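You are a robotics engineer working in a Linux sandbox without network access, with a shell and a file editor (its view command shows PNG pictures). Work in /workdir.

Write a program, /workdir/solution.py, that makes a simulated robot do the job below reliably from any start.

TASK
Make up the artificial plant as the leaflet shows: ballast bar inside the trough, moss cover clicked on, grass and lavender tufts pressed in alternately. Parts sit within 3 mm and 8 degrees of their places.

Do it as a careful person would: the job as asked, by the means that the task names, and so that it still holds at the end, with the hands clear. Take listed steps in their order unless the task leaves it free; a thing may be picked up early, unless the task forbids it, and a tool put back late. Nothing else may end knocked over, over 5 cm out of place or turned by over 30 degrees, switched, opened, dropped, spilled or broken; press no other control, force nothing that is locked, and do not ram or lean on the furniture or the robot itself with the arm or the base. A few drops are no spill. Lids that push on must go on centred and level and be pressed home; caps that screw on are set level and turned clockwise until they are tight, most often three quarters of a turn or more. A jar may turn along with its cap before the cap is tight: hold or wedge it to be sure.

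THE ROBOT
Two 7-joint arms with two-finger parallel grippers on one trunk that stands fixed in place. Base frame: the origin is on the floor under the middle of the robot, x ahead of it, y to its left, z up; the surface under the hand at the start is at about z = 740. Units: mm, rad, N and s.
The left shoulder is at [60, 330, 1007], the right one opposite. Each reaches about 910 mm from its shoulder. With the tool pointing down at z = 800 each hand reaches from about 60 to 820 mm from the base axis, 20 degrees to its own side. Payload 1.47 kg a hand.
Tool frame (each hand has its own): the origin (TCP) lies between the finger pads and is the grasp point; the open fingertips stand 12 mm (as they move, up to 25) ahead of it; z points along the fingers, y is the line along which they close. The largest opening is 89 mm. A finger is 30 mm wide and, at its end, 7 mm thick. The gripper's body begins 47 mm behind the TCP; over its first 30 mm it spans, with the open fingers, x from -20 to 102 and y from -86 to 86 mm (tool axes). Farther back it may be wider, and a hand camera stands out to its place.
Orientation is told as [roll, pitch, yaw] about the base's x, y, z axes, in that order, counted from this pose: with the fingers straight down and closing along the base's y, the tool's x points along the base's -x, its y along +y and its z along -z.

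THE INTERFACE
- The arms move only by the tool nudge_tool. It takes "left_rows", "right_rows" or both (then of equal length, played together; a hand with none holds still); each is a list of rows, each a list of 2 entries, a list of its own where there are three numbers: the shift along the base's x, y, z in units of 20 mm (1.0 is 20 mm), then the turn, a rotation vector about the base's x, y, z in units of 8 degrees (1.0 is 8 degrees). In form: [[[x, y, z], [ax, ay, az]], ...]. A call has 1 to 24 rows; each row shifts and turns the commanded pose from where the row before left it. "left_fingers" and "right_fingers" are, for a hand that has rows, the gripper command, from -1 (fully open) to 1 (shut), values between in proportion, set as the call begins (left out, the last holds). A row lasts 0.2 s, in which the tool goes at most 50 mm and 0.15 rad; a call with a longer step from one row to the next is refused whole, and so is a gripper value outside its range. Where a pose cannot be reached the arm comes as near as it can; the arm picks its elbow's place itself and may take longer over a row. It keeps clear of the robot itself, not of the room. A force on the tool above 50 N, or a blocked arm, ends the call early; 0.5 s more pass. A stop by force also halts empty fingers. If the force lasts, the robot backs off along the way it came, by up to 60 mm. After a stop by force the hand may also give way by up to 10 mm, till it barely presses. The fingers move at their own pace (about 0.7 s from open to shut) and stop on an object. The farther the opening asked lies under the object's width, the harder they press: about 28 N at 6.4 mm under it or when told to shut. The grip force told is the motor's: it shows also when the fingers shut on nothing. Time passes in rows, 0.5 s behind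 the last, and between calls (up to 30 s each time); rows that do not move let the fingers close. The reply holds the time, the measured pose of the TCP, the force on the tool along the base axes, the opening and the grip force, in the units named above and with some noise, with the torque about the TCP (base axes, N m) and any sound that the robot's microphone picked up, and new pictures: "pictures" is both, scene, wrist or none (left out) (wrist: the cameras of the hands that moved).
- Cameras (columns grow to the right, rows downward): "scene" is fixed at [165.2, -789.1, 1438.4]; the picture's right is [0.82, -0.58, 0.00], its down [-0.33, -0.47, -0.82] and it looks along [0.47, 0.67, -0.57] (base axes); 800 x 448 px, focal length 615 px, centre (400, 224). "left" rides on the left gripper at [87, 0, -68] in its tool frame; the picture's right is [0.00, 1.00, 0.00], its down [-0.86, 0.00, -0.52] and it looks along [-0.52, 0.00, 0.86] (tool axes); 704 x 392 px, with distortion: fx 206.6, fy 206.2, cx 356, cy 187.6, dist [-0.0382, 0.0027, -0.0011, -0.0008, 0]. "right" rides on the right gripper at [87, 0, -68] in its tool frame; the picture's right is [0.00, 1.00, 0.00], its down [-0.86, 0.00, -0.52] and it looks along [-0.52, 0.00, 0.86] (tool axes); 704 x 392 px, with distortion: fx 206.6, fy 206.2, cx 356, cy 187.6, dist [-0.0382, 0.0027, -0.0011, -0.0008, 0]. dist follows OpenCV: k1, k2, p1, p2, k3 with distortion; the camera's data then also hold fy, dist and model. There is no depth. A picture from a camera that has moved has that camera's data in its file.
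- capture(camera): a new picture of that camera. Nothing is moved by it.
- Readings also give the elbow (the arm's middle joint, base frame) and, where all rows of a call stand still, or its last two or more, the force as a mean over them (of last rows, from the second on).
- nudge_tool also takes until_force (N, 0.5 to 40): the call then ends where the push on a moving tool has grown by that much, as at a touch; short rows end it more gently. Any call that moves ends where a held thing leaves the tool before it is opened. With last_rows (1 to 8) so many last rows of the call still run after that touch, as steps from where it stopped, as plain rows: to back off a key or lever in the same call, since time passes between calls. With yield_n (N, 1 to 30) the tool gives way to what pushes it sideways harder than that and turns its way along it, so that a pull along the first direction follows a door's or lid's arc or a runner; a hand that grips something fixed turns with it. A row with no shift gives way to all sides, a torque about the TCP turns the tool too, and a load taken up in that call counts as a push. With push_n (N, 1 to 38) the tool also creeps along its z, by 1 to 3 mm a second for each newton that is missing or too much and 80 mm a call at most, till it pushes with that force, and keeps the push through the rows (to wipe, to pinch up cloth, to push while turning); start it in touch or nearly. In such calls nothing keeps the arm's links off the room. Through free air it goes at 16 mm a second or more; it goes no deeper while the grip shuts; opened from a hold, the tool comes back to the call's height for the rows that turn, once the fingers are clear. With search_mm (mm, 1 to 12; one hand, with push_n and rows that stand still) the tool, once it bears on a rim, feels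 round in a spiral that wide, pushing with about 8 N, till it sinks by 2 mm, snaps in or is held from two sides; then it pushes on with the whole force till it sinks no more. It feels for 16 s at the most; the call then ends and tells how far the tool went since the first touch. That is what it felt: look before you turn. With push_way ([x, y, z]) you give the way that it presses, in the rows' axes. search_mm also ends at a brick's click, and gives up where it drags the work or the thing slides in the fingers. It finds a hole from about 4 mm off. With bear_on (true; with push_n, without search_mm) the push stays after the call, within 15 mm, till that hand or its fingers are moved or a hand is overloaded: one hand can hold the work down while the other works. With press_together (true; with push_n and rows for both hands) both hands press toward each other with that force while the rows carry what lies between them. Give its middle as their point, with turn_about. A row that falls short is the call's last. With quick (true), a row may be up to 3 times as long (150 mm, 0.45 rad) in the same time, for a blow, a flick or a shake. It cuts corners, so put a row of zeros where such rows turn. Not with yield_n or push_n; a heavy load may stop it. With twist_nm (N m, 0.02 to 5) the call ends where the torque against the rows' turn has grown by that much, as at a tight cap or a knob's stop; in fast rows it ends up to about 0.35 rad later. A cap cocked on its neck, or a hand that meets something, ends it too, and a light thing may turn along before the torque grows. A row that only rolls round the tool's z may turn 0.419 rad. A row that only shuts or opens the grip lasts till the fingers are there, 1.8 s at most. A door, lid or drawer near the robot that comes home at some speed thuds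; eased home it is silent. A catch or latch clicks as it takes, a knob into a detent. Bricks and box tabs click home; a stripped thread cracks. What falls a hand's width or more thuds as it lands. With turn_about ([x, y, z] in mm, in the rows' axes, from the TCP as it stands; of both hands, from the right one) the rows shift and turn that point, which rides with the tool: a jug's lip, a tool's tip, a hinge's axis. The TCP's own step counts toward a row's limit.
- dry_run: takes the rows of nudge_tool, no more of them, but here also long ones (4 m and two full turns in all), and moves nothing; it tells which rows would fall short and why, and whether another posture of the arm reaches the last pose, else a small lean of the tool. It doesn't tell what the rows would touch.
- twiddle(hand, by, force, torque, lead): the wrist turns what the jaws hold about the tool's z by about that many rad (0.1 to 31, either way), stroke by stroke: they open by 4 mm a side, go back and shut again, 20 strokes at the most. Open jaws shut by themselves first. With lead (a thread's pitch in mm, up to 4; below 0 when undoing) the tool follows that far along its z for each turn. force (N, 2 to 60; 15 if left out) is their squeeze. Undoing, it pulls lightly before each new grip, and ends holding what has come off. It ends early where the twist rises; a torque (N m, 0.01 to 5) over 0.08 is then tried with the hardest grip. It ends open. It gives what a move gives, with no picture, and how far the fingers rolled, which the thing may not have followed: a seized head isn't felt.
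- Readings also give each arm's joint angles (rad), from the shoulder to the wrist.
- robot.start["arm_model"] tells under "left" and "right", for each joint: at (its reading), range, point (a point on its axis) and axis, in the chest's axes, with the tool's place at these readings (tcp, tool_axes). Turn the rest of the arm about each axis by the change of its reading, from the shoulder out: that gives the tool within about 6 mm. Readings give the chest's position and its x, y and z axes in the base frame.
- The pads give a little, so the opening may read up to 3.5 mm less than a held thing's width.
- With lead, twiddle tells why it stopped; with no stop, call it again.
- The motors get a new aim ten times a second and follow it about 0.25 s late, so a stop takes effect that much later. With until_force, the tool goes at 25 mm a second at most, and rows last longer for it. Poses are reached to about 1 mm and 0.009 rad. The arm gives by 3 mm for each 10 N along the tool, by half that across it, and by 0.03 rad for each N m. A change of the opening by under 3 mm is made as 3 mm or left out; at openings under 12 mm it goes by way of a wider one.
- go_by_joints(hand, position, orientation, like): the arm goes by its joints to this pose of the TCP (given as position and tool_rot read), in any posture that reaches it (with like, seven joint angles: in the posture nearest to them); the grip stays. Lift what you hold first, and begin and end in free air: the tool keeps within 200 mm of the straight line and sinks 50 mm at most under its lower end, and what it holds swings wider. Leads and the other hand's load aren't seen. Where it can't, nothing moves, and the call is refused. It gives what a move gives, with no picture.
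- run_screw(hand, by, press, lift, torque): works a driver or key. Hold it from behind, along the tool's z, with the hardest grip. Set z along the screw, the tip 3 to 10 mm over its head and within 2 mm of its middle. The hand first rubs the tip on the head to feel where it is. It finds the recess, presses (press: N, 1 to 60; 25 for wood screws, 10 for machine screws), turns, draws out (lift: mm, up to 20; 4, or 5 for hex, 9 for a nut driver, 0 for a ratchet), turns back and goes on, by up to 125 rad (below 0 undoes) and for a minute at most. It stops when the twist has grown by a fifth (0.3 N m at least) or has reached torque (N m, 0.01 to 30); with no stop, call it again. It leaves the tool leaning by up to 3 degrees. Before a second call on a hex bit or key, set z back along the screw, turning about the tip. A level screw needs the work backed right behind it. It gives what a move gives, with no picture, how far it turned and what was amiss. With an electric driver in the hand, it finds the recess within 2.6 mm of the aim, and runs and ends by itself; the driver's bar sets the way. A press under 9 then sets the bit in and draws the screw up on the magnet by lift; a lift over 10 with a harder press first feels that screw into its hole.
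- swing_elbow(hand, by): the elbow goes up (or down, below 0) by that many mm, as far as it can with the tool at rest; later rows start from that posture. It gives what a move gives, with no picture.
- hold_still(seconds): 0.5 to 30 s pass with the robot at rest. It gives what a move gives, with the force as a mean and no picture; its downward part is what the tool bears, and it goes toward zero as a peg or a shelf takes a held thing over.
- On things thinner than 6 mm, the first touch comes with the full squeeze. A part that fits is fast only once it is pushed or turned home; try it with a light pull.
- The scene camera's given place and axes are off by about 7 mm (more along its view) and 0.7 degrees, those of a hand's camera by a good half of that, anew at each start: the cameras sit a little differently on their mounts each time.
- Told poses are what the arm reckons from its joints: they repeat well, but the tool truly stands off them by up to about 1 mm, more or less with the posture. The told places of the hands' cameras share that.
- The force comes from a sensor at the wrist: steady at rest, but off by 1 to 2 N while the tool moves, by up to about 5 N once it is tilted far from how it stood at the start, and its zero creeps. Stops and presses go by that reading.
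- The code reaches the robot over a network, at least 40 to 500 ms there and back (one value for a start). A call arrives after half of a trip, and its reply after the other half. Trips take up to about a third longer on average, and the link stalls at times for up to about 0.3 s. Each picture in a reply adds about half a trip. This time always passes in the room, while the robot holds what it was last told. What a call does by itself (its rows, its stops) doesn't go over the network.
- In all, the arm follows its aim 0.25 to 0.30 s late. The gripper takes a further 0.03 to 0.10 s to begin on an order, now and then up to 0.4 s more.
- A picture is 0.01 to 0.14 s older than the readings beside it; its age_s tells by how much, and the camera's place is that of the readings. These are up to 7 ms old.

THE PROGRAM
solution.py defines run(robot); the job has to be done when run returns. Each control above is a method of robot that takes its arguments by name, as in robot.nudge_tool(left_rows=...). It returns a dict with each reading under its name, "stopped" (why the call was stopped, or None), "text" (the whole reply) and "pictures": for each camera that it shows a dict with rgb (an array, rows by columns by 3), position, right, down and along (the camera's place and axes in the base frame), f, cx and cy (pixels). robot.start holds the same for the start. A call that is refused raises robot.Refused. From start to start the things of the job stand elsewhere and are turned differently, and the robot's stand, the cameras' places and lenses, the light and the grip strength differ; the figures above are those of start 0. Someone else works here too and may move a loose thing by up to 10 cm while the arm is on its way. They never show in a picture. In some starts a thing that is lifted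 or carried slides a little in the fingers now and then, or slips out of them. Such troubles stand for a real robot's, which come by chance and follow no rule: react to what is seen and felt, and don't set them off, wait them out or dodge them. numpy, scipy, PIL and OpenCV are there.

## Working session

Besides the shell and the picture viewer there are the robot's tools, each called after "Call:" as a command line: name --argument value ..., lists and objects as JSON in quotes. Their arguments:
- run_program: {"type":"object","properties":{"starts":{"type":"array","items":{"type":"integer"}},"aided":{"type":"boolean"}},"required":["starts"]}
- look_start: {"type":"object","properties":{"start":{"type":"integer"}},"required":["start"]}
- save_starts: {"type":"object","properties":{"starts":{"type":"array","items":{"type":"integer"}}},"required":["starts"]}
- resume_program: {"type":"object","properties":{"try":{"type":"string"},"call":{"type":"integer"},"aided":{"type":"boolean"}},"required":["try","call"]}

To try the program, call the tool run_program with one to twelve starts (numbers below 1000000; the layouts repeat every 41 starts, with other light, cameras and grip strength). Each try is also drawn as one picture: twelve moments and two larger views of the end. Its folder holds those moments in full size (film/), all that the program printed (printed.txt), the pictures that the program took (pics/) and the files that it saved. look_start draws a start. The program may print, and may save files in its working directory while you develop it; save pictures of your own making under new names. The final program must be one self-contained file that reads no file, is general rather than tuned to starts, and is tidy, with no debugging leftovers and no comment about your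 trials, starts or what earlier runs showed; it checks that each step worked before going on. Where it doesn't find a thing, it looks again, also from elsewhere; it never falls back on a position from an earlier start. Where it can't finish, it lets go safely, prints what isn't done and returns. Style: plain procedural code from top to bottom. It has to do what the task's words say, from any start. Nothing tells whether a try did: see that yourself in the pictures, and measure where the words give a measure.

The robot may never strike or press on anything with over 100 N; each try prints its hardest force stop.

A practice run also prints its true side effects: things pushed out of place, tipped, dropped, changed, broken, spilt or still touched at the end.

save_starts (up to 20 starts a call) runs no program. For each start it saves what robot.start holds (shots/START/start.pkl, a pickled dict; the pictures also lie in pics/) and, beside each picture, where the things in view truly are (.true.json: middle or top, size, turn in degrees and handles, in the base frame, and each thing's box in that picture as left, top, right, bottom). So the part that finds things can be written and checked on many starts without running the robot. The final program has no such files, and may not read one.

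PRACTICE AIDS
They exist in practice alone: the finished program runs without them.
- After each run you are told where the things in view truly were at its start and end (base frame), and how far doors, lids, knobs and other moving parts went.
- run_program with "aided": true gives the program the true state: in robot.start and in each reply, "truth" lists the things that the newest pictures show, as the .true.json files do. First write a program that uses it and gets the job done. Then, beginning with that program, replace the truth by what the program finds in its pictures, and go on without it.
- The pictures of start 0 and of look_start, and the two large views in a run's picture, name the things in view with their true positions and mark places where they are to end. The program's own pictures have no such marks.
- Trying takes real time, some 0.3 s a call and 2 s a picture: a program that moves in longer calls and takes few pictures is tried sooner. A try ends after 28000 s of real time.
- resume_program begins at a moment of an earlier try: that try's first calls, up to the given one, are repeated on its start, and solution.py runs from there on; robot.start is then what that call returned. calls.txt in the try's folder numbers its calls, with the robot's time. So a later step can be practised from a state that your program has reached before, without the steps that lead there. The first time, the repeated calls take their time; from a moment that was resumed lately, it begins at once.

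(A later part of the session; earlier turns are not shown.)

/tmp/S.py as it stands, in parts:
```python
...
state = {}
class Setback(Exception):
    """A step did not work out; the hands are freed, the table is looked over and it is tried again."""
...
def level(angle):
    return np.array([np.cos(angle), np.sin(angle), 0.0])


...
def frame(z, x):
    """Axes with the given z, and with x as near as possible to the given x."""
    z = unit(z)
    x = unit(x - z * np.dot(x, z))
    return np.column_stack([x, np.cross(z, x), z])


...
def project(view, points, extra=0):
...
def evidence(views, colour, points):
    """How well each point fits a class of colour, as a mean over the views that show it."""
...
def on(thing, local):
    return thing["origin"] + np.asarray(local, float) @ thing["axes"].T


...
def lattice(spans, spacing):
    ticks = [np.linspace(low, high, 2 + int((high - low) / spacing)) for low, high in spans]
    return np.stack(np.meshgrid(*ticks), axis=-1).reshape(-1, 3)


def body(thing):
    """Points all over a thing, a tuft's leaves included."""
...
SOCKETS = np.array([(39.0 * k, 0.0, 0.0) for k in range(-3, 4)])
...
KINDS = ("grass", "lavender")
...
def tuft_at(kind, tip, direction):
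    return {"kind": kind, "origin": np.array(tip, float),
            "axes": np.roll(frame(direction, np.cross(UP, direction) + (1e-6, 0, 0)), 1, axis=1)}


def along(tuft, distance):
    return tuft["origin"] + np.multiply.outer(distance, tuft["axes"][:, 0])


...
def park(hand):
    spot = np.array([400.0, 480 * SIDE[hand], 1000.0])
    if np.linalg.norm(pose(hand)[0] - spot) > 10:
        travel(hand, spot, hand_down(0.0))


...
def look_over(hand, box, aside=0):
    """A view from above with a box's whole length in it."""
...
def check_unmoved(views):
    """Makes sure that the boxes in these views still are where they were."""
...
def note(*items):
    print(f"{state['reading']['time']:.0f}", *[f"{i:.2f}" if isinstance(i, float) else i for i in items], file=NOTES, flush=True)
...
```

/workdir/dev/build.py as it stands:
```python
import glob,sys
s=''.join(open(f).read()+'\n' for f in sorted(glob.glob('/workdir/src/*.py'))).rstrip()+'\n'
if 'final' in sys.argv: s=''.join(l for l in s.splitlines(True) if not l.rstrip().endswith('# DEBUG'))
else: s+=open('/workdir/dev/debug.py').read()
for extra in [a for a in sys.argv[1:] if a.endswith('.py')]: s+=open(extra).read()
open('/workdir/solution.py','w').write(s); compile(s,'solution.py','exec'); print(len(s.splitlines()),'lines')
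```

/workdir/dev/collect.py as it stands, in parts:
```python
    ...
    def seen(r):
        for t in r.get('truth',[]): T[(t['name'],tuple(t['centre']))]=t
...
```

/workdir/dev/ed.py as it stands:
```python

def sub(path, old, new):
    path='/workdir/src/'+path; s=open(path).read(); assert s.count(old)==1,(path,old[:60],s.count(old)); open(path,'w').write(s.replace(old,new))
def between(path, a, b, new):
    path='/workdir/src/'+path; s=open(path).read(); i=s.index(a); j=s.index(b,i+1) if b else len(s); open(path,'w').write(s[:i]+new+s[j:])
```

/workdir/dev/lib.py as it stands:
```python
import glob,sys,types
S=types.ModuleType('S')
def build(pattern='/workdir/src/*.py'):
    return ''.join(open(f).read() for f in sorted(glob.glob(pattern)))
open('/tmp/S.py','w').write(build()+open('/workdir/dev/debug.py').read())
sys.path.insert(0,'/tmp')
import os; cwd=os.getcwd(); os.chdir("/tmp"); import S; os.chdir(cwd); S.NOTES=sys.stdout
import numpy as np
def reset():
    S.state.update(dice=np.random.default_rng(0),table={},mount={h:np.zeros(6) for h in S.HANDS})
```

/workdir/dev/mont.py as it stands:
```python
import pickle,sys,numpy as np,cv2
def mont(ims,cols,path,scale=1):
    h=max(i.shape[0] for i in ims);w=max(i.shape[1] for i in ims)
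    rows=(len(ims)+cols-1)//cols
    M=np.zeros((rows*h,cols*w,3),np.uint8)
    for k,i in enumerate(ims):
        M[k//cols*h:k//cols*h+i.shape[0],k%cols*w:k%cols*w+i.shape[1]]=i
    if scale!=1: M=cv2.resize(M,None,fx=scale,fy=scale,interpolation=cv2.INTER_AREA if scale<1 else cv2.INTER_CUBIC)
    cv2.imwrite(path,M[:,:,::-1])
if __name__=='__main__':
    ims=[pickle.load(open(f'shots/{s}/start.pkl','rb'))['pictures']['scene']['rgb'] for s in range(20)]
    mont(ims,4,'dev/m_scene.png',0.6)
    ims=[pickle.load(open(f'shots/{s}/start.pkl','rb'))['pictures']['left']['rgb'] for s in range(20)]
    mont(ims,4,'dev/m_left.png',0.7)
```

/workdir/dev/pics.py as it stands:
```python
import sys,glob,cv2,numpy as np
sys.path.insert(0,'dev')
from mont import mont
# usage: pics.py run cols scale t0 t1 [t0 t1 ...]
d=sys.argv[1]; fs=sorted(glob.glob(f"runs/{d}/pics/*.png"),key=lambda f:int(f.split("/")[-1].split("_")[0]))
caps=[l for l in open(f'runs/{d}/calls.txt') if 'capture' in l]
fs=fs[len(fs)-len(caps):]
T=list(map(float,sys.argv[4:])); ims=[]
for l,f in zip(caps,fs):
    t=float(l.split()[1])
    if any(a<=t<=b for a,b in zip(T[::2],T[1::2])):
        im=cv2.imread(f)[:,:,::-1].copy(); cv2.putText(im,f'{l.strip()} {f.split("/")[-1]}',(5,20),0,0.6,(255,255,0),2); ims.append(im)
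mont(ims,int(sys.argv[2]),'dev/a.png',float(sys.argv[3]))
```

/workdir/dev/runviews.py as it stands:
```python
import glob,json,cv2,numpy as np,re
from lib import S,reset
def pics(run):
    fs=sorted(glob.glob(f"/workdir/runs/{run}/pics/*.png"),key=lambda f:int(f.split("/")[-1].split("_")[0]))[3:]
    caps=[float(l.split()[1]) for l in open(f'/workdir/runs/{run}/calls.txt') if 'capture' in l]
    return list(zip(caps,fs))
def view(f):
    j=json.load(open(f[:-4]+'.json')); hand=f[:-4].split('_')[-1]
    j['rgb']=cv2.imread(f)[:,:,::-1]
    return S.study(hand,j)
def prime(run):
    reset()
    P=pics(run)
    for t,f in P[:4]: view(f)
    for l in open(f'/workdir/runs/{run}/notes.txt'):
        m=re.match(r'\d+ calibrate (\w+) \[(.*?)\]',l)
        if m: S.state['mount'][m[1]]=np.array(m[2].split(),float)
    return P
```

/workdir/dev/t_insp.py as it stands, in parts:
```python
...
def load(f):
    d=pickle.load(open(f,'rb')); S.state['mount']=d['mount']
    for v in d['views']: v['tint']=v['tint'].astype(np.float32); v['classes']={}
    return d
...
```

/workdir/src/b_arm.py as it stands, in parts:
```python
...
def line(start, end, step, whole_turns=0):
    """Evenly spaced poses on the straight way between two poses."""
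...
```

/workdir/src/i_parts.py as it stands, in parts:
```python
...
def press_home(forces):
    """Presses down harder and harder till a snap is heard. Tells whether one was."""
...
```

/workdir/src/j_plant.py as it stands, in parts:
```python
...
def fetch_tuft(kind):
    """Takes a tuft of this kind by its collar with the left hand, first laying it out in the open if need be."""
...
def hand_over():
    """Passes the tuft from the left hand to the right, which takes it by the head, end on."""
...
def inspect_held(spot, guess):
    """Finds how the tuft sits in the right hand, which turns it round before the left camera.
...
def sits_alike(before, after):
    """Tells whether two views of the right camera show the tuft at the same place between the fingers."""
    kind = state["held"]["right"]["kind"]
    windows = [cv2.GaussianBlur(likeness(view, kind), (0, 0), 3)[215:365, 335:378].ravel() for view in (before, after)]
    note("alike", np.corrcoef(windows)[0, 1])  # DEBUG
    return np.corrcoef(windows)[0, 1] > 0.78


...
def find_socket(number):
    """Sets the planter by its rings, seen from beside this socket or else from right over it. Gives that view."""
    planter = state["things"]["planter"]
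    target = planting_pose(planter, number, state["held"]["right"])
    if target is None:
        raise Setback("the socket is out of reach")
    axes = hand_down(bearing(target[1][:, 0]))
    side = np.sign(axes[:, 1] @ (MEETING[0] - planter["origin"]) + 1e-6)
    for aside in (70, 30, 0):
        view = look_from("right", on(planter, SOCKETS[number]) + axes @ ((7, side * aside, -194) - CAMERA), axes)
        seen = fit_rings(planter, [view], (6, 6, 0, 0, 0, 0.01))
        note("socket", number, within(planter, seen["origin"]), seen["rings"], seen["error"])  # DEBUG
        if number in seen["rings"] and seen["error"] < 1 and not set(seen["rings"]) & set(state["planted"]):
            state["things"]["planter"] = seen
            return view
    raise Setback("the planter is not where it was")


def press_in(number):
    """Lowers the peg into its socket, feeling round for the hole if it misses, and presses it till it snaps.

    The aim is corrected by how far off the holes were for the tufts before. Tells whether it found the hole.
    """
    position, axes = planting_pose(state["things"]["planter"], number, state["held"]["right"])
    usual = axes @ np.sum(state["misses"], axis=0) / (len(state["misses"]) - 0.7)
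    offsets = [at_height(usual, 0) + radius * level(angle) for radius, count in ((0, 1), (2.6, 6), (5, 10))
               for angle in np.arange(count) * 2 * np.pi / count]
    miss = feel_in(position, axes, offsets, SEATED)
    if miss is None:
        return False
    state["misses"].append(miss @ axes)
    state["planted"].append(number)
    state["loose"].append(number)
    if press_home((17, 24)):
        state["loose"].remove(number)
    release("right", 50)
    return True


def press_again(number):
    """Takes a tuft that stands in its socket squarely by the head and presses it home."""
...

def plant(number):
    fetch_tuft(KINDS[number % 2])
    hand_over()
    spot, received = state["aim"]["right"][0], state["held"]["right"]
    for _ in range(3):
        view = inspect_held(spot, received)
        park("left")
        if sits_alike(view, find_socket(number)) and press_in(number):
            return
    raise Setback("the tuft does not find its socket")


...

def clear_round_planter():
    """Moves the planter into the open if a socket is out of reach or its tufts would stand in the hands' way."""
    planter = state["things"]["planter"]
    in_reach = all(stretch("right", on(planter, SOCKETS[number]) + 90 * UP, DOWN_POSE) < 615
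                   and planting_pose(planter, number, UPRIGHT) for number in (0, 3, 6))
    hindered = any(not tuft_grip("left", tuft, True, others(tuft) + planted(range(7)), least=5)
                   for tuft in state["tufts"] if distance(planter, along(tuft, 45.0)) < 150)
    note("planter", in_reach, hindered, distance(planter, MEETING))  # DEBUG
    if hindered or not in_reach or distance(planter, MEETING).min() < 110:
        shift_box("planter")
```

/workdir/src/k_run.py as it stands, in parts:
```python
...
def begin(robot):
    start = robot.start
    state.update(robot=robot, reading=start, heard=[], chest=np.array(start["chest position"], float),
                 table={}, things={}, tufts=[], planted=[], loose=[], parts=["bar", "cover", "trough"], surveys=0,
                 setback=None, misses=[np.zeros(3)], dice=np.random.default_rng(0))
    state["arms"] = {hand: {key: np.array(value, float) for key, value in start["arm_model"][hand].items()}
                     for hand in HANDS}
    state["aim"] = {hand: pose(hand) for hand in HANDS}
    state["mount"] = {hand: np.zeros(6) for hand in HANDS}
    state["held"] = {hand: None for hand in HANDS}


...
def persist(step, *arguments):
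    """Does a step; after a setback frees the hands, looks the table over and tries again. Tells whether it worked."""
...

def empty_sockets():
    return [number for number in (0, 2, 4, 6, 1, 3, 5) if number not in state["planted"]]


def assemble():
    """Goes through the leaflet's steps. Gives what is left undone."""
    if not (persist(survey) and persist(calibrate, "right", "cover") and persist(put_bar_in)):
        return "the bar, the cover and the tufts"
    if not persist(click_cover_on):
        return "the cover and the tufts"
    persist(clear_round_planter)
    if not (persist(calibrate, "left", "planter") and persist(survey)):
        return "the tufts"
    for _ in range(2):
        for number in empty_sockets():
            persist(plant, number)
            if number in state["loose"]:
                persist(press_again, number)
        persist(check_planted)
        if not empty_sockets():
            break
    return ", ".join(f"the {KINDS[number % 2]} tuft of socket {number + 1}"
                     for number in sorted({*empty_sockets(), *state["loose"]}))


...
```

```bash
cd /workdir && cut -c1-420 runs/036_start118/notes.txt | grep -v " box " | head -50
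```

```text
985 rivals ('<l [ 565.8 -245.   841. ] h-4 s-81 q0.12>', array([0.01])) ('<l [ 556.  -274.6  822.7] h53 s21 q0.15>', array([0.]))
985 survey <leaflet [880.6 -60.  871.7] h90.0> <planter [ 561.9 -261.   799.5] h59.0> <rack [561.  188.1 757. ] h65.4> <l [596.6  39.7 751.8] h16 s11 q0.50> <l [ 565.8 -245.   841. ] h-4 s-81 q0.12> <g [ 501.5 -361.2  832. ] h0 s90 q0.00> <g [ 541.7 -294.4  832. ] h0 s90 q0.00> <g [ 582.  -227.5  832. ] h0 s90 q0.00> <g [ 622.2 -160.7  832. ] h0 s90 q0.00> <l [ 521.6 -327.8  832. ] h0 s90 q0.00>
985 STEP plant (3,) 0
985 chosen <l [596.6  39.7 751.8] h16 s11 q0.50> left True 5.54 34
996 examine <l [595.5  42.7 753. ] h15 s11 q1.80>
1010 grasp left lavender 13.90 [-0.03  0.15  0.45]
1032 offered [474.6  39.5 844.8] -10.30 -10.51 <l [474.7   9.1 861. ] h-91 s65 q0.46> None
1044 received 67.00 32.40 [-0.3, -0.5, -0.3]
1072 peg fit [array([ 1.5,  1.5, -0.1, -0. ]), array([-0.1,  0. , -0. ,  0. ]), array([0. , 0.5, 0.6, 0. ]), array([-0.2, -0.4, -0.4, -0. ])] [ 0.72 -1.19]
1072 inspect [ 0.36  0.14 71.48] [-0.34  0.81 26.49] 3 None
1080 socket 3 [0. 0. 0.] [] 0.00
1083 socket 3 [0. 0. 0.] [] 0.00
1085 socket 3 [0. 0. 0.] [] 0.00
1085 Setback: the planter is not where it was
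1104 put down right <l [489.6 -83.4 777.7] h-120 s55 q0.74> -1.35
1132 survey <leaflet [880.6 -60.  871.7] h90.0> <planter [ 562.1 -259.8  799.5] h59.3> <rack [560.7 187.9 757. ] h65.6> <l [ 560.4 -265.9  832.9] h54 s2 q0.50> <l [494.7 -75.4 751.7] h-117 s10 q0.45> <g [ 502.3 -360.4  832. ] h0 s90 q0.00> <g [ 542.2 -293.3  832. ] h0 s90 q0.00> <g [ 582.  -226.2  832. ] h0 s90 q0.00> <g [ 621.8 -159.2  832. ] h0 s90 q0.00> <l [ 522.3 -326.8  832. ] h0 s90 q0.00>
1132 STEP plant (3,) 1
1132 chosen <l [494.7 -75.4 751.7] h-117 s10 q0.45> left True 1.35 34
1147 examine <l [495.4 -72.9 753.1] h-119 s11 q1.41>
1162 grasp left lavender 14.40 [ 0.63 -0.07 -0.2 ]
1179 offered [475.8  39.7 844.6] -9.96 -9.75 <l [476.1  10.6 859.2] h-92 s65 q0.49> None
1191 received 67.00 31.90 [-1.2, -0.6, 0.0]
1219 peg fit [array([ 1.4,  1.3, -0.1, -0. ]), array([-0.3, -0.1,  0.2, -0.4]), array([0.2, 0.3, 0.6, 0.2]), array([-0.2, -0.2, -0.3,  0.1])] [ 0.72 -1.95]
1219 inspect [ 0.91 -0.5  73.03] [ 0.51  0.83 28.05] 3 None
1228 socket 3 [0. 0. 0.] [] 0.00
1230 socket 3 [0. 0. 0.] [] 0.00
1233 socket 3 [0. 0. 0.] [] 0.00
1233 Setback: the planter is not where it was
1251 put down right <l [ 465.6 -105.2  782.8] h-150 s70 q0.73> -0.85
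1280 survey <leaflet [880.6 -60.  871.7] h90.0> <planter [ 561.5 -259.4  799.5] h58.9> <rack [560.9 188.2 757. ] h65.5> <l [ 461.4 -110.3  752.3] h-148 s10 q0.69> <l [ 564.1 -289.4  829.1] h72 s4 q0.35> <g [ 501.1 -359.6  832. ] h0 s90 q0.00> <g [ 541.4 -292.8  832. ] h0 s90 q0.00> <g [ 581.7 -226.   832. ] h0 s90 q0.00> <g [ 622.  -159.2  832. ] h0 s90 q0.00> <l [ 521.2 -326.2  832. ] h0 s90 q0.00>
1280 STEP plant (3,) 2
1280 chosen <l [ 461.4 -110.3  752.3] h-148 s10 q0.69> left True 1.36 34
1290 examine <l [ 459.9 -108.4  752.9] h-147 s11 q1.66>
1304 grasp left lavender 14.80 [ 0.13 -0.7   0.58]
1319 offered [475.2  39.1 845.5] -9.95 -10.34 <l [475.4  10.2 859. ] h-91 s65 q0.52> None
1331 received 67.00 31.90 [0.4, -0.3, -0.2]
1359 peg fit [array([ 1.6,  1.8, -3.1, -0. ]), array([-0.2,  0. ,  0.1, -0. ]), array([0.2, 0.4, 0.4, 0. ]), array([-0.2, -0.2, -0.2,  0. ])] [ 0.68 -1.25]
1359 inspect [ 1.13 -0.19 70.88] [ 0.08  0.54 25.9 ] 3 None
1368 socket 3 [0. 0. 0.] [] 0.00
1370 socket 3 [0. 0. 0.] [] 0.00
1372 socket 3 [0. 0. 0.] [] 0.00
1372 Setback: the planter is not where it was
1391 put down right <l [509.6 -63.4 777.7] h-120 s55 q0.72> -0.63
1415 rivals ('<l [ 572.1 -252.2  846.8] h50 s-86 q0.12>', array([0.])) ('<l [ 558.6 -273.6  819.3] h56 s29 q0.14>', array([-0.]))
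1415 survey <leaflet [880.6 -64.  871.7] h90.0> <planter [ 561.9 -261.2  799.5] h59.0> <rack [560.7 187.7 757. ] h65.3> <l [510.  -63.2 751.9] h-119 s9 q0.37> <l [ 572.1 -252.2  846.8] h50 s-86 q0.12> <g [ 501.6 -361.4  832. ] h0 s90 q0.00> <g [ 541.8 -294.6  832. ] h0 s90 q0.00> <g [ 582.  -227.8  832. ] h0 s90 q0.00> <g [ 622.2 -160.9  832. ] h0 s90 q0.00> <l [ 521.7 -328.   832. ] h0 s90 q0.00>
1415 STEP plant (3,) 3
1415 chosen <l [510.  -63.2 751.9] h-119 s9 q0.37> left True 1.54 34
1424 examine <l [510.7 -61.  752.9] h-119 s11 q1.45>
1438 grasp left lavender 14.40 [0.97 0.16 0.98]
1454 offered [476.6  39.3 845.4] -10.37 -10.12 <l [476.6   8.9 859.7] h-90 s64 q0.52> None
```

```bash
cd /workdir && cat > /tmp/e.py <<'EOF'
import sys; sys.path.insert(0,'/workdir/dev')
from ed import *
between('j_plant.py','def plant(number)','def clear_round_planter','''def set_in(number):
    fetch_tuft(KINDS[number % 2])
    hand_over()
    spot, received = state["aim"]["right"][0], state["held"]["right"]
    for _ in range(3):
        view = inspect_held(spot, received)
        park("left")
        if sits_alike(view, find_socket(number)) and press_in(number):
            return
    raise Setback("the tuft does not find its socket")


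def check_row():
    """Sees which sockets have a tuft of their kind standing over them. One that fell in there counts as loose."""
    park("left")
    planter = state["things"]["planter"]
    views = [look_over("right", planter, aside) for aside in (110, 0)]
    check_unmoved(views)
    for number, socket in enumerate(SOCKETS):
        head = on(planter, socket + lattice([(-6, 6), (-6, 6), (45, 60)], 4))
        shown = evidence(views, "bloom" if number % 2 else "blade", head).mean()
        note("check", number, number in state["planted"], shown)  # DEBUG
        if shown < -0.6:
            state["planted"].discard(number)
            state["loose"].discard(number)
        elif shown > 0.5 and number not in state["planted"]:
            state["planted"].add(number)
            state["loose"].add(number)
            state["tufts"] = [tuft for tuft in state["tufts"] if cdist(head, body(tuft)).min() > 25]


def plant(number):
    if state["attempt"]:
        check_row()
    if number not in state["planted"]:
        set_in(number)
    if number in state["loose"]:
        press_again(number)


''')
sub('j_plant.py','''    state["planted"].append(number)
    state["loose"].append(number)
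    if press_home((17, 24)):
        state["loose"].remove(number)
''','''    state["planted"].add(number)
    if not press_home((17, 24)):
        state["loose"].add(number)
''')
sub('j_plant.py','set(seen["rings"]) & set(state["planted"])','state["planted"].intersection(seen["rings"])')
sub('k_run.py','planted=[], loose=[]','planted=set(), loose=set()')
between('k_run.py','def empty_sockets','def assemble','''def unfinished():
    """The sockets in which no tuft is fast yet, in the leaflet's order."""
    return [number for number in (0, 2, 4, 6, 1, 3, 5) if number not in state["planted"] - state["loose"]]


''')
between('k_run.py','    for _ in range(2):\n        for number in empty','def run','''    for _ in range(2):
        for number in unfinished():
            persist(plant, number)
        persist(check_row)
        if not unfinished():
            break
    return ", ".join(f"the {KINDS[number % 2]} tuft of socket {number + 1}" for number in unfinished())


''')
EOF
python3 /tmp/e.py; grep -n 'planted"\]\|loose"\]' src/*.py | cut -c1-150; grep -h " check " runs/03[1-3]*/notes.txt | awk '{print $4}' | sort -n | head -12 | tr '\n' ' '
cat > dev/mkresume.py <<'EOF'
import pickle,sys,numpy as np
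st=pickle.load(open(f'/workdir/runs/{sys.argv[1]}/state.pkl','rb')); st['planted']=set(st['planted'])
open('/workdir/dev/x_res.py','w').write(f'''
def keep(*a, **k): pass
def true_tuft(*a): return None
def first(number):
    if not state["attempt"]: raise Setback("resume")
    plant(number)
def run(robot):
    begin(robot)
    state.update(pickle.loads({pickle.dumps(st)!r}))
    state.update(surveys=2)
    number = unfinished()[0]
    print(number, persist(first, number), state["loose"], state["planted"])
    state["setback"] = None
    persist(check_row); persist(free_hands)
''')
EOF
python3 dev/mkresume.py 028_start118; python3 dev/build.py dev/x_res.py
```

```text
src/e_tufts.py:30:    numbers = state["planted"] if numbers is None else numbers
src/g_survey.py:33:        state["tufts"] = find_tufts(views, most=7 - len(state["planted"]))
src/j_plant.py:338:        if number in seen["rings"] and seen["error"] < 1 and not state["planted"].intersection(seen["rings"]):
src/j_plant.py:357:    state["planted"].add(number)
src/j_plant.py:359:        state["loose"].add(number)
src/j_plant.py:378:    state["loose"].remove(number)
src/j_plant.py:402:        note("check", number, number in state["planted"], shown)  # DEBUG
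src/j_plant.py:404:            state["planted"].discard(number)
src/j_plant.py:405:            state["loose"].discard(number)
src/j_plant.py:406:        elif shown > 0.5 and number not in state["planted"]:
src/j_plant.py:407:            state["planted"].add(number)
src/j_plant.py:408:            state["loose"].add(number)
src/j_plant.py:415:    if number not in state["planted"]:
src/j_plant.py:417:    if number in state["loose"]:
src/k_run.py:50:    return [number for number in (0, 2, 4, 6, 1, 3, 5) if number not in state["planted"] - state["loose"]]
0.14 0.17 0.18 0.29 0.34 0.39 0.43 0.44 0.44 0.44 0.46 0.47 1971 lines
```

Call:
resume_program --try "028_start118" --call 553

```text
start 118: the program ran to its end; ended at 1033 s after 55 calls; force stops 0; side effects: none; picture: runs/037_start118/film.png
truly, at the start (base frame, mm): plant trough middle [522.0, -115.0, 765.0], turned -168.0 degrees; ballast bar middle [672.0, -514.0, 754.0], turned 33.0 degrees; moss cover middle [598.0, -256.0, 748.0], turned 3.0 degrees; grass tuft middle [732.0, 322.0, 753.0], turned 105.0 degrees; lavender tuft middle [442.0, -22.0, 753.0], turned -90.0 degrees; grass tuft middle [714.0, 66.0, 753.0], turned -172.0 degrees; lavender tuft middle [598.0, 35.0, 753.0], turned 98.0 degrees; grass tuft middle [648.0, 184.0, 757.0], turned 92.0 degrees; lavender tuft middle [439.0, 238.0, 753.0], turned -21.0 degrees; grass tuft middle [595.0, 375.0, 753.0], turned 89.0 degrees; tuft rack middle [561.0, 189.0, 748.0], turned -115.0 degrees
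truly, at the end (base frame, mm): plant trough middle [562.0, -259.0, 765.0], turned -121.0 degrees; moss cover middle [562.0, -259.0, 791.0], turned 59.0 degrees; grass tuft middle [501.0, -359.0, 832.0], turned -13.0 degrees; lavender tuft middle [562.0, -259.0, 832.0], turned -13.0 degrees; grass tuft middle [541.0, -292.0, 832.0], turned 21.0 degrees; lavender tuft middle [597.0, 43.0, 753.0], turned 97.0 degrees; grass tuft middle [623.0, -159.0, 832.0], turned -47.0 degrees; lavender tuft middle [521.0, -325.0, 832.0], turned 13.0 degrees; grass tuft middle [582.0, -226.0, 832.0], turned -41.0 degrees; tuft rack middle [561.0, 189.0, 748.0], turned -115.0 degrees
Setback: resume.
3 True set() {0, 1, 2, 3, 4, 6}
```

```bash
cd /workdir && cut -c1-220 runs/037_start118/notes.txt | grep -v " box " | head -50
```

```text
957 STEP first (3,) 0
957 Setback: resume
984 rivals ('<l [ 571.1 -248.2  844.9] h158 s-76 q0.14>', array([0.01])) ('<l [ 556.  -275.2  829.4] h56 s4 q0.17>', array([0.01]))
984 survey <leaflet [880.6 -60.  871.7] h90.0> <planter [ 561.9 -260.9  799.5] h58.9> <rack [560.9 188.  757. ] h65.4> <l [596.2  39.8 751.9] h14 s11 q0.52> <l [ 571.1 -248.2  844.9] h158 s-76 q0.14> <g [ 501.4 -361.1  8
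984 STEP first (3,) 1
993 check 0 True 0.45
993 check 1 True 0.99
993 check 2 True 0.77
993 check 3 False 0.91
993 check 4 True 0.98
993 check 5 False -1.00
993 check 6 True 0.97
1005 grasp right lavender 31.60 [-0.4   0.21 -0.9 ]
1009 press 17 ['heard: snap'] [ 562.7 -259.8  848.7] [-6.0, -0.2, 14.8]
1015 STEP check_row () 0
1021 check 0 True 0.52
1021 check 1 True 0.88
1021 check 2 True 0.67
1021 check 3 True 0.94
1021 check 4 True 0.97
1021 check 5 False -1.00
1021 check 6 True 0.98
1021 STEP free_hands () 0
```

```bash
cd /workdir && for d in runs/024_* runs/029_* runs/03[0-3]_*; do grep -B3 -E "did not shut on the (grass|lav)|in the way of the fingers at the (grass|lav)" $d/notes.txt | grep -E "examine|grasp|touch" | sed "s/^/${d: -12} /" | cut -c1-210; done
```

```text
029_start128 905 examine <l [743.1 145.9 752.1] h-155 s10 q0.52> <g [631.5 208.1 785.5] h-94 s-82 q0.35>
029_start128 920 grasp left grass 0.00 [-0.09  1.35 -0.44]
029_start128 964 examine <l [743.6 146.5 752.1] h-156 s10 q0.51> <g [632.4 202.8 789.2] h-43 s-78 q0.89> <g [609.4 215.2 788.7] h-149 s-83 q0.64>
029_start128 979 grasp left grass 0.00 [ 0.13 -0.67 -0.49]
029_start128 1025 examine <l [743.8 145.6 751.8] h-155 s10 q0.53> <g [632.8 203.2 788.5] h-14 s-74 q0.82>
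029_start128 1039 grasp left grass 0.00 [0.14 1.16 0.45]
029_start128 1082 examine <l [743.3 143.8 752.1] h-153 s9 q0.56> <g [632.4 208.5 785.4] h-115 s-84 q0.35>
029_start128 1095 grasp left grass 0.00 [ 0.16  0.08 -0.26]
029_start128 1138 examine <l [743.9 145.9 751.9] h-156 s11 q0.54> <g [628.4 204.2 785.9] h-51 s-84 q0.91>
029_start128 1152 grasp left grass 0.00 [ 0.73  0.52 -0.3 ]
029_start128 1200 examine <l [747.  142.6 752.4] h-158 s9 q0.51> <g [633.1 202.9 789.7] h-16 s-73 q0.84>
029_start128 1214 grasp left grass 0.00 [ 0.88  0.09 -1.06]
029_start128 1255 examine <l [743.6 145.1 752.1] h-154 s9 q0.57> <g [631.2 208.7 781.8] h-135 s-84 q0.83>
029_start128 1269 grasp left grass 0.00 [-0.13  1.06 -0.52]
029_start128 1897 examine <g [635.3 207.2 785. ] h-127 s-85 q0.35>
029_start128 1910 grasp left grass 0.00 [-0.09  1.09 -0.67]
029_start134 543 examine <g [727.2 312.3 783.3] h-1 s-79 q0.88>
029_start134 556 grasp left grass 0.00 [-0.17  0.16  0.21]
031_start142 404 examine <g [769.7 174.9 752.1] h47 s-21 q1.62> <l [725.4 256.7 764.5] h3 s-8 q0.44>
031_start142 418 grasp left grass 0.00 [-0.27  0.06  0.35]
032_start160 820 examine <l [712.  183.1 752.2] h125 s10 q0.59> <l [664.7 333.6 764.6] h31 s-10 q1.49> <g [672.4 302.6 760.9] h-87 s-16 q0.58>
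032_start160 835 touch [2.95 0.42 8.48]
033_start165 657 examine <l [564.9  -6.7 751.7] h-180 s9 q0.54> <g [536.6 -26.  752. ] h-167 s11 q0.30>
033_start165 680 grasp left grass 17.90 [ 0.92 -0.84 -1.54]
033_start165 1262 examine <l [587.8  27.4 753.5] h151 s11 q1.68> <g [557.1  35.4 751. ] h150 s11 q0.22>
033_start165 1274 touch [ 1.52  0.22 11.69]
```

```bash
cd /workdir && cat > dev/t_exam.py <<'EOF'
import sys,glob,re; sys.path.insert(0,'/workdir/dev')
from runviews import *
from mont import mont
np.set_printoptions(precision=2,suppress=True,linewidth=220)
S.note=lambda *a:None
def things_at(run,t):
    s=[l for l in open(f'/workdir/runs/{run}/notes.txt') if l.split()[1]=='survey' and float(l.split()[0])<=t][-1]
    T={}
    for k,p,h in re.findall(r'<(planter|rack) \[(.*?)\] h(-?[\d.]+)>',s):
        T[k]=dict(kind=k,origin=np.array(p.split(),float),axes=S.frame(S.UP,S.level(float(h)*S.DEG)))
    return T
def parse(l):
    out=[]
    for k,p,h,s,q in re.findall(r'<([gl]) \[(.*?)\] h(-?\d+) s(-?\d+) q(-?[\d.]+)>',l):
        d=S.level(float(h)*S.DEG)*np.cos(float(s)*S.DEG)+S.UP*np.sin(float(s)*S.DEG)
        out.append(dict(S.tuft_at('grass' if k=='g' else 'lavender',np.array(p.split(),float)-45*d,d),score=float(q)))
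    return out
def case(run,t):
    P=prime(run); S.state.update(things=things_at(run,t),planted=set(),reading={'time':t})
    fs=[f for tt,f in P if tt<=t+0.5][-2:]
    L=open(f'/workdir/runs/{run}/notes.txt').read().splitlines()
    i=[k for k,l in enumerate(L) if l.startswith(f'{t} examine')][0]
    aim=parse([l for l in L[:i] if l.split()[1] in('chosen',)][-1])[0]
    return fs,[view(f) for f in fs],aim,parse(L[i])
def draw(f,v,tufts,mid):
    im=cv2.resize(cv2.imread(f)[:,:,::-1],None,fx=2,fy=2,interpolation=cv2.INTER_CUBIC)
    for t in tufts:
        p=(S.project(v,S.along(t,np.array([0.,12,34,90])))*2+.5).astype(int)
        cv2.line(im,tuple(p[0]),tuple(p[3]),(255,0,0),1)
        for q in p[:3]: cv2.circle(im,tuple(q),2,(255,255,0),-1)
    c=(S.project(v,mid)*2).astype(int); im=cv2.copyMakeBorder(im,200,200,200,200,0)
    return im[c[1]+40:c[1]+360,c[0]+30:c[0]+370]
if __name__=='__main__':
    ims=[]
    for run,t in (('031_start142',404),('032_start160',820),('033_start165',657),('033_start165',1262)):
        fs,views,aim,found=case(run,t)
        ims+=[draw(f,v,found,S.along(aim,45.)) for f,v in zip(fs,views)]
    mont(ims,4,'/workdir/dev/a.png',1)
EOF
python3 dev/t_exam.py
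```

```text
(no output)
```

View /workdir/dev/a.png

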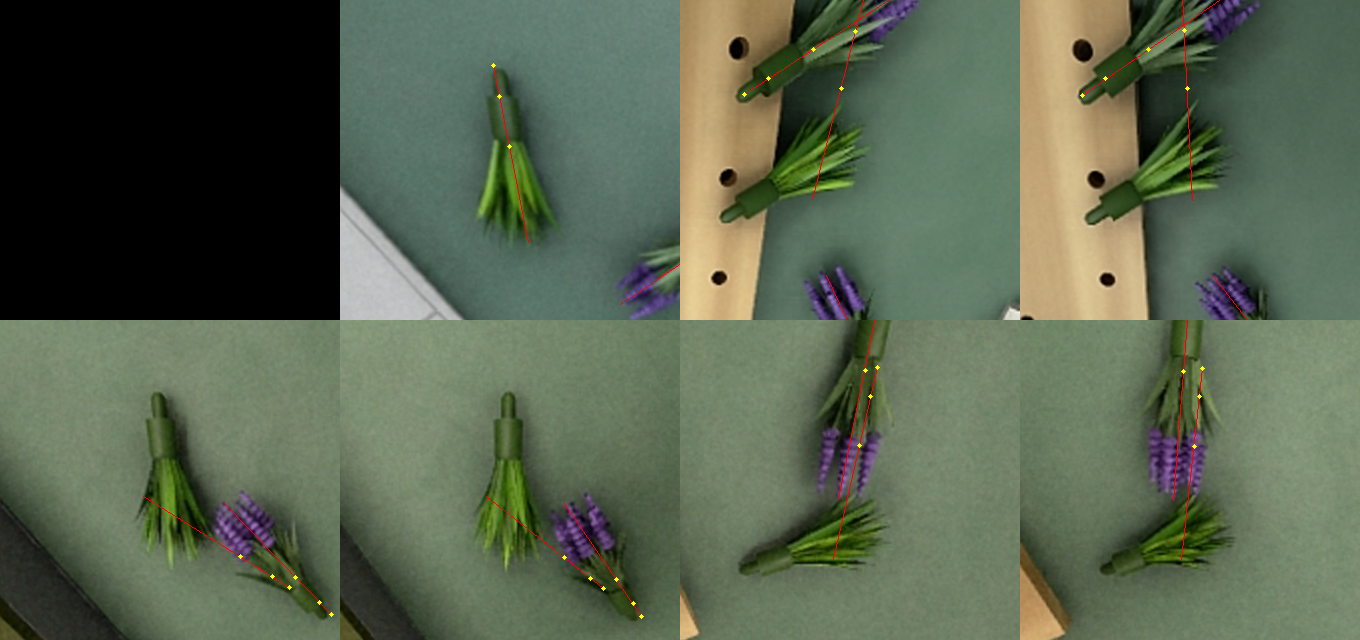

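```bash
cd /workdir && python3 dev/pics.py 031_start142 2 1 390 404.6; grep -B3 -A8 "^404 examine" runs/031_start142/notes.txt | grep -v " box " | cut -c1-250
```

```text
388 press 17 ['heard: snap'] [ 601.6 -218.2  852.9] [-6.2, -1.2, 17.3]
394 STEP plant (4,) 0
394 chosen <g [768.1 171.6 751.8] h56 s9 q0.40> left True 10.16 34
404 examine <g [769.7 174.9 752.1] h47 s-21 q1.62> <l [725.4 256.7 764.5] h3 s-8 q0.44>
418 grasp left grass 0.00 [-0.27  0.06  0.35]
420 Setback: the fingers did not shut on the grass
450 survey <leaflet [920.3  98.5 871.7] h84.0> <planter [ 560.6 -219.8  799.5] h-179.6> <rack [649.9 346.7 757. ] h90.2> <l [587.6 297.5 752.2] h-177 s9 q0.53> <l [812.7 399.8 752.1] h173 s9 q0.42> <g [433.1 452.6 751.8] h21 s11 q0.48> <g [799.9 106.
```

View /workdir/dev/a.png

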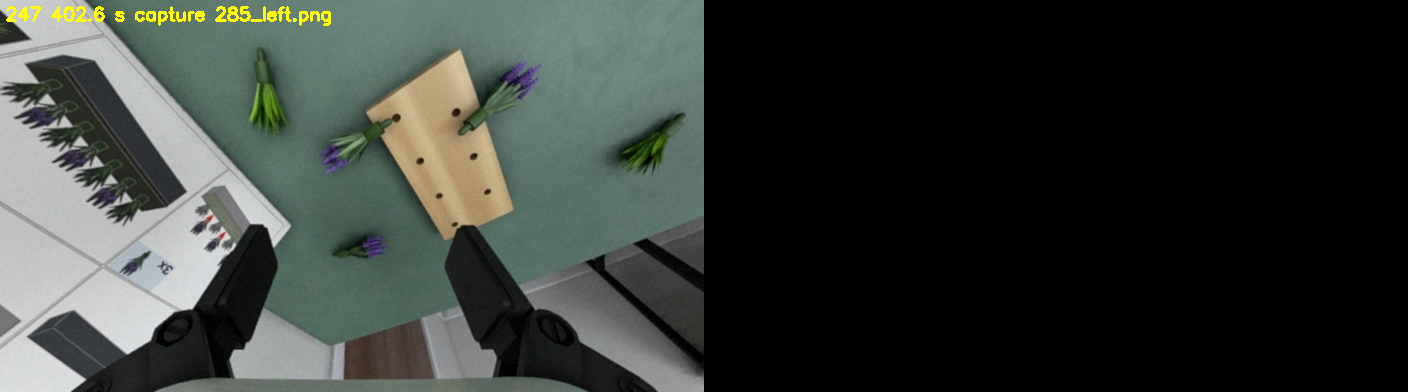

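```bash
cd /workdir && wc -l src/*.py && python3 dev/build.py && ls dev && ls -d */ | head -50
```

```text
   82 src/a_head.py
  179 src/b_arm.py
  285 src/c_see.py
   48 src/d_rings.py
  244 src/e_tufts.py
  136 src/f_room.py
  101 src/g_survey.py
  162 src/h_grip.py
  175 src/i_parts.py
  430 src/j_plant.py
   78 src/k_run.py
 1920 total
1957 lines
a.png
b.png
base.py
build.py
cam.py
col.py
collect.py
data.py
debug.py
drops.py
ed.py
good_031.py
good_033.py
judge.py
kin.py
lib.py
m_left.png
m_scene.png
mkresume.py
mont.py
pics.py
runviews.py
show.py
stress.py
t_box.py
t_cal.py
t_end.py
t_exam.py
t_head.py
t_insp.py
t_meet.py
t_off.py
t_off2.py
t_peg.py
t_prop.py
t_ring.py
t_riv.py
t_slide.py
t_sweep.py
t_tuft.py
t_tuft2.py
t_wall.py
truth.py
x_bar.py
x_drop.py
x_head.py
x_nosnap.py
x_res.py
x_search.py
x_sweep.py
dev/
pics/
runs/
shots/
src/
start0/
```

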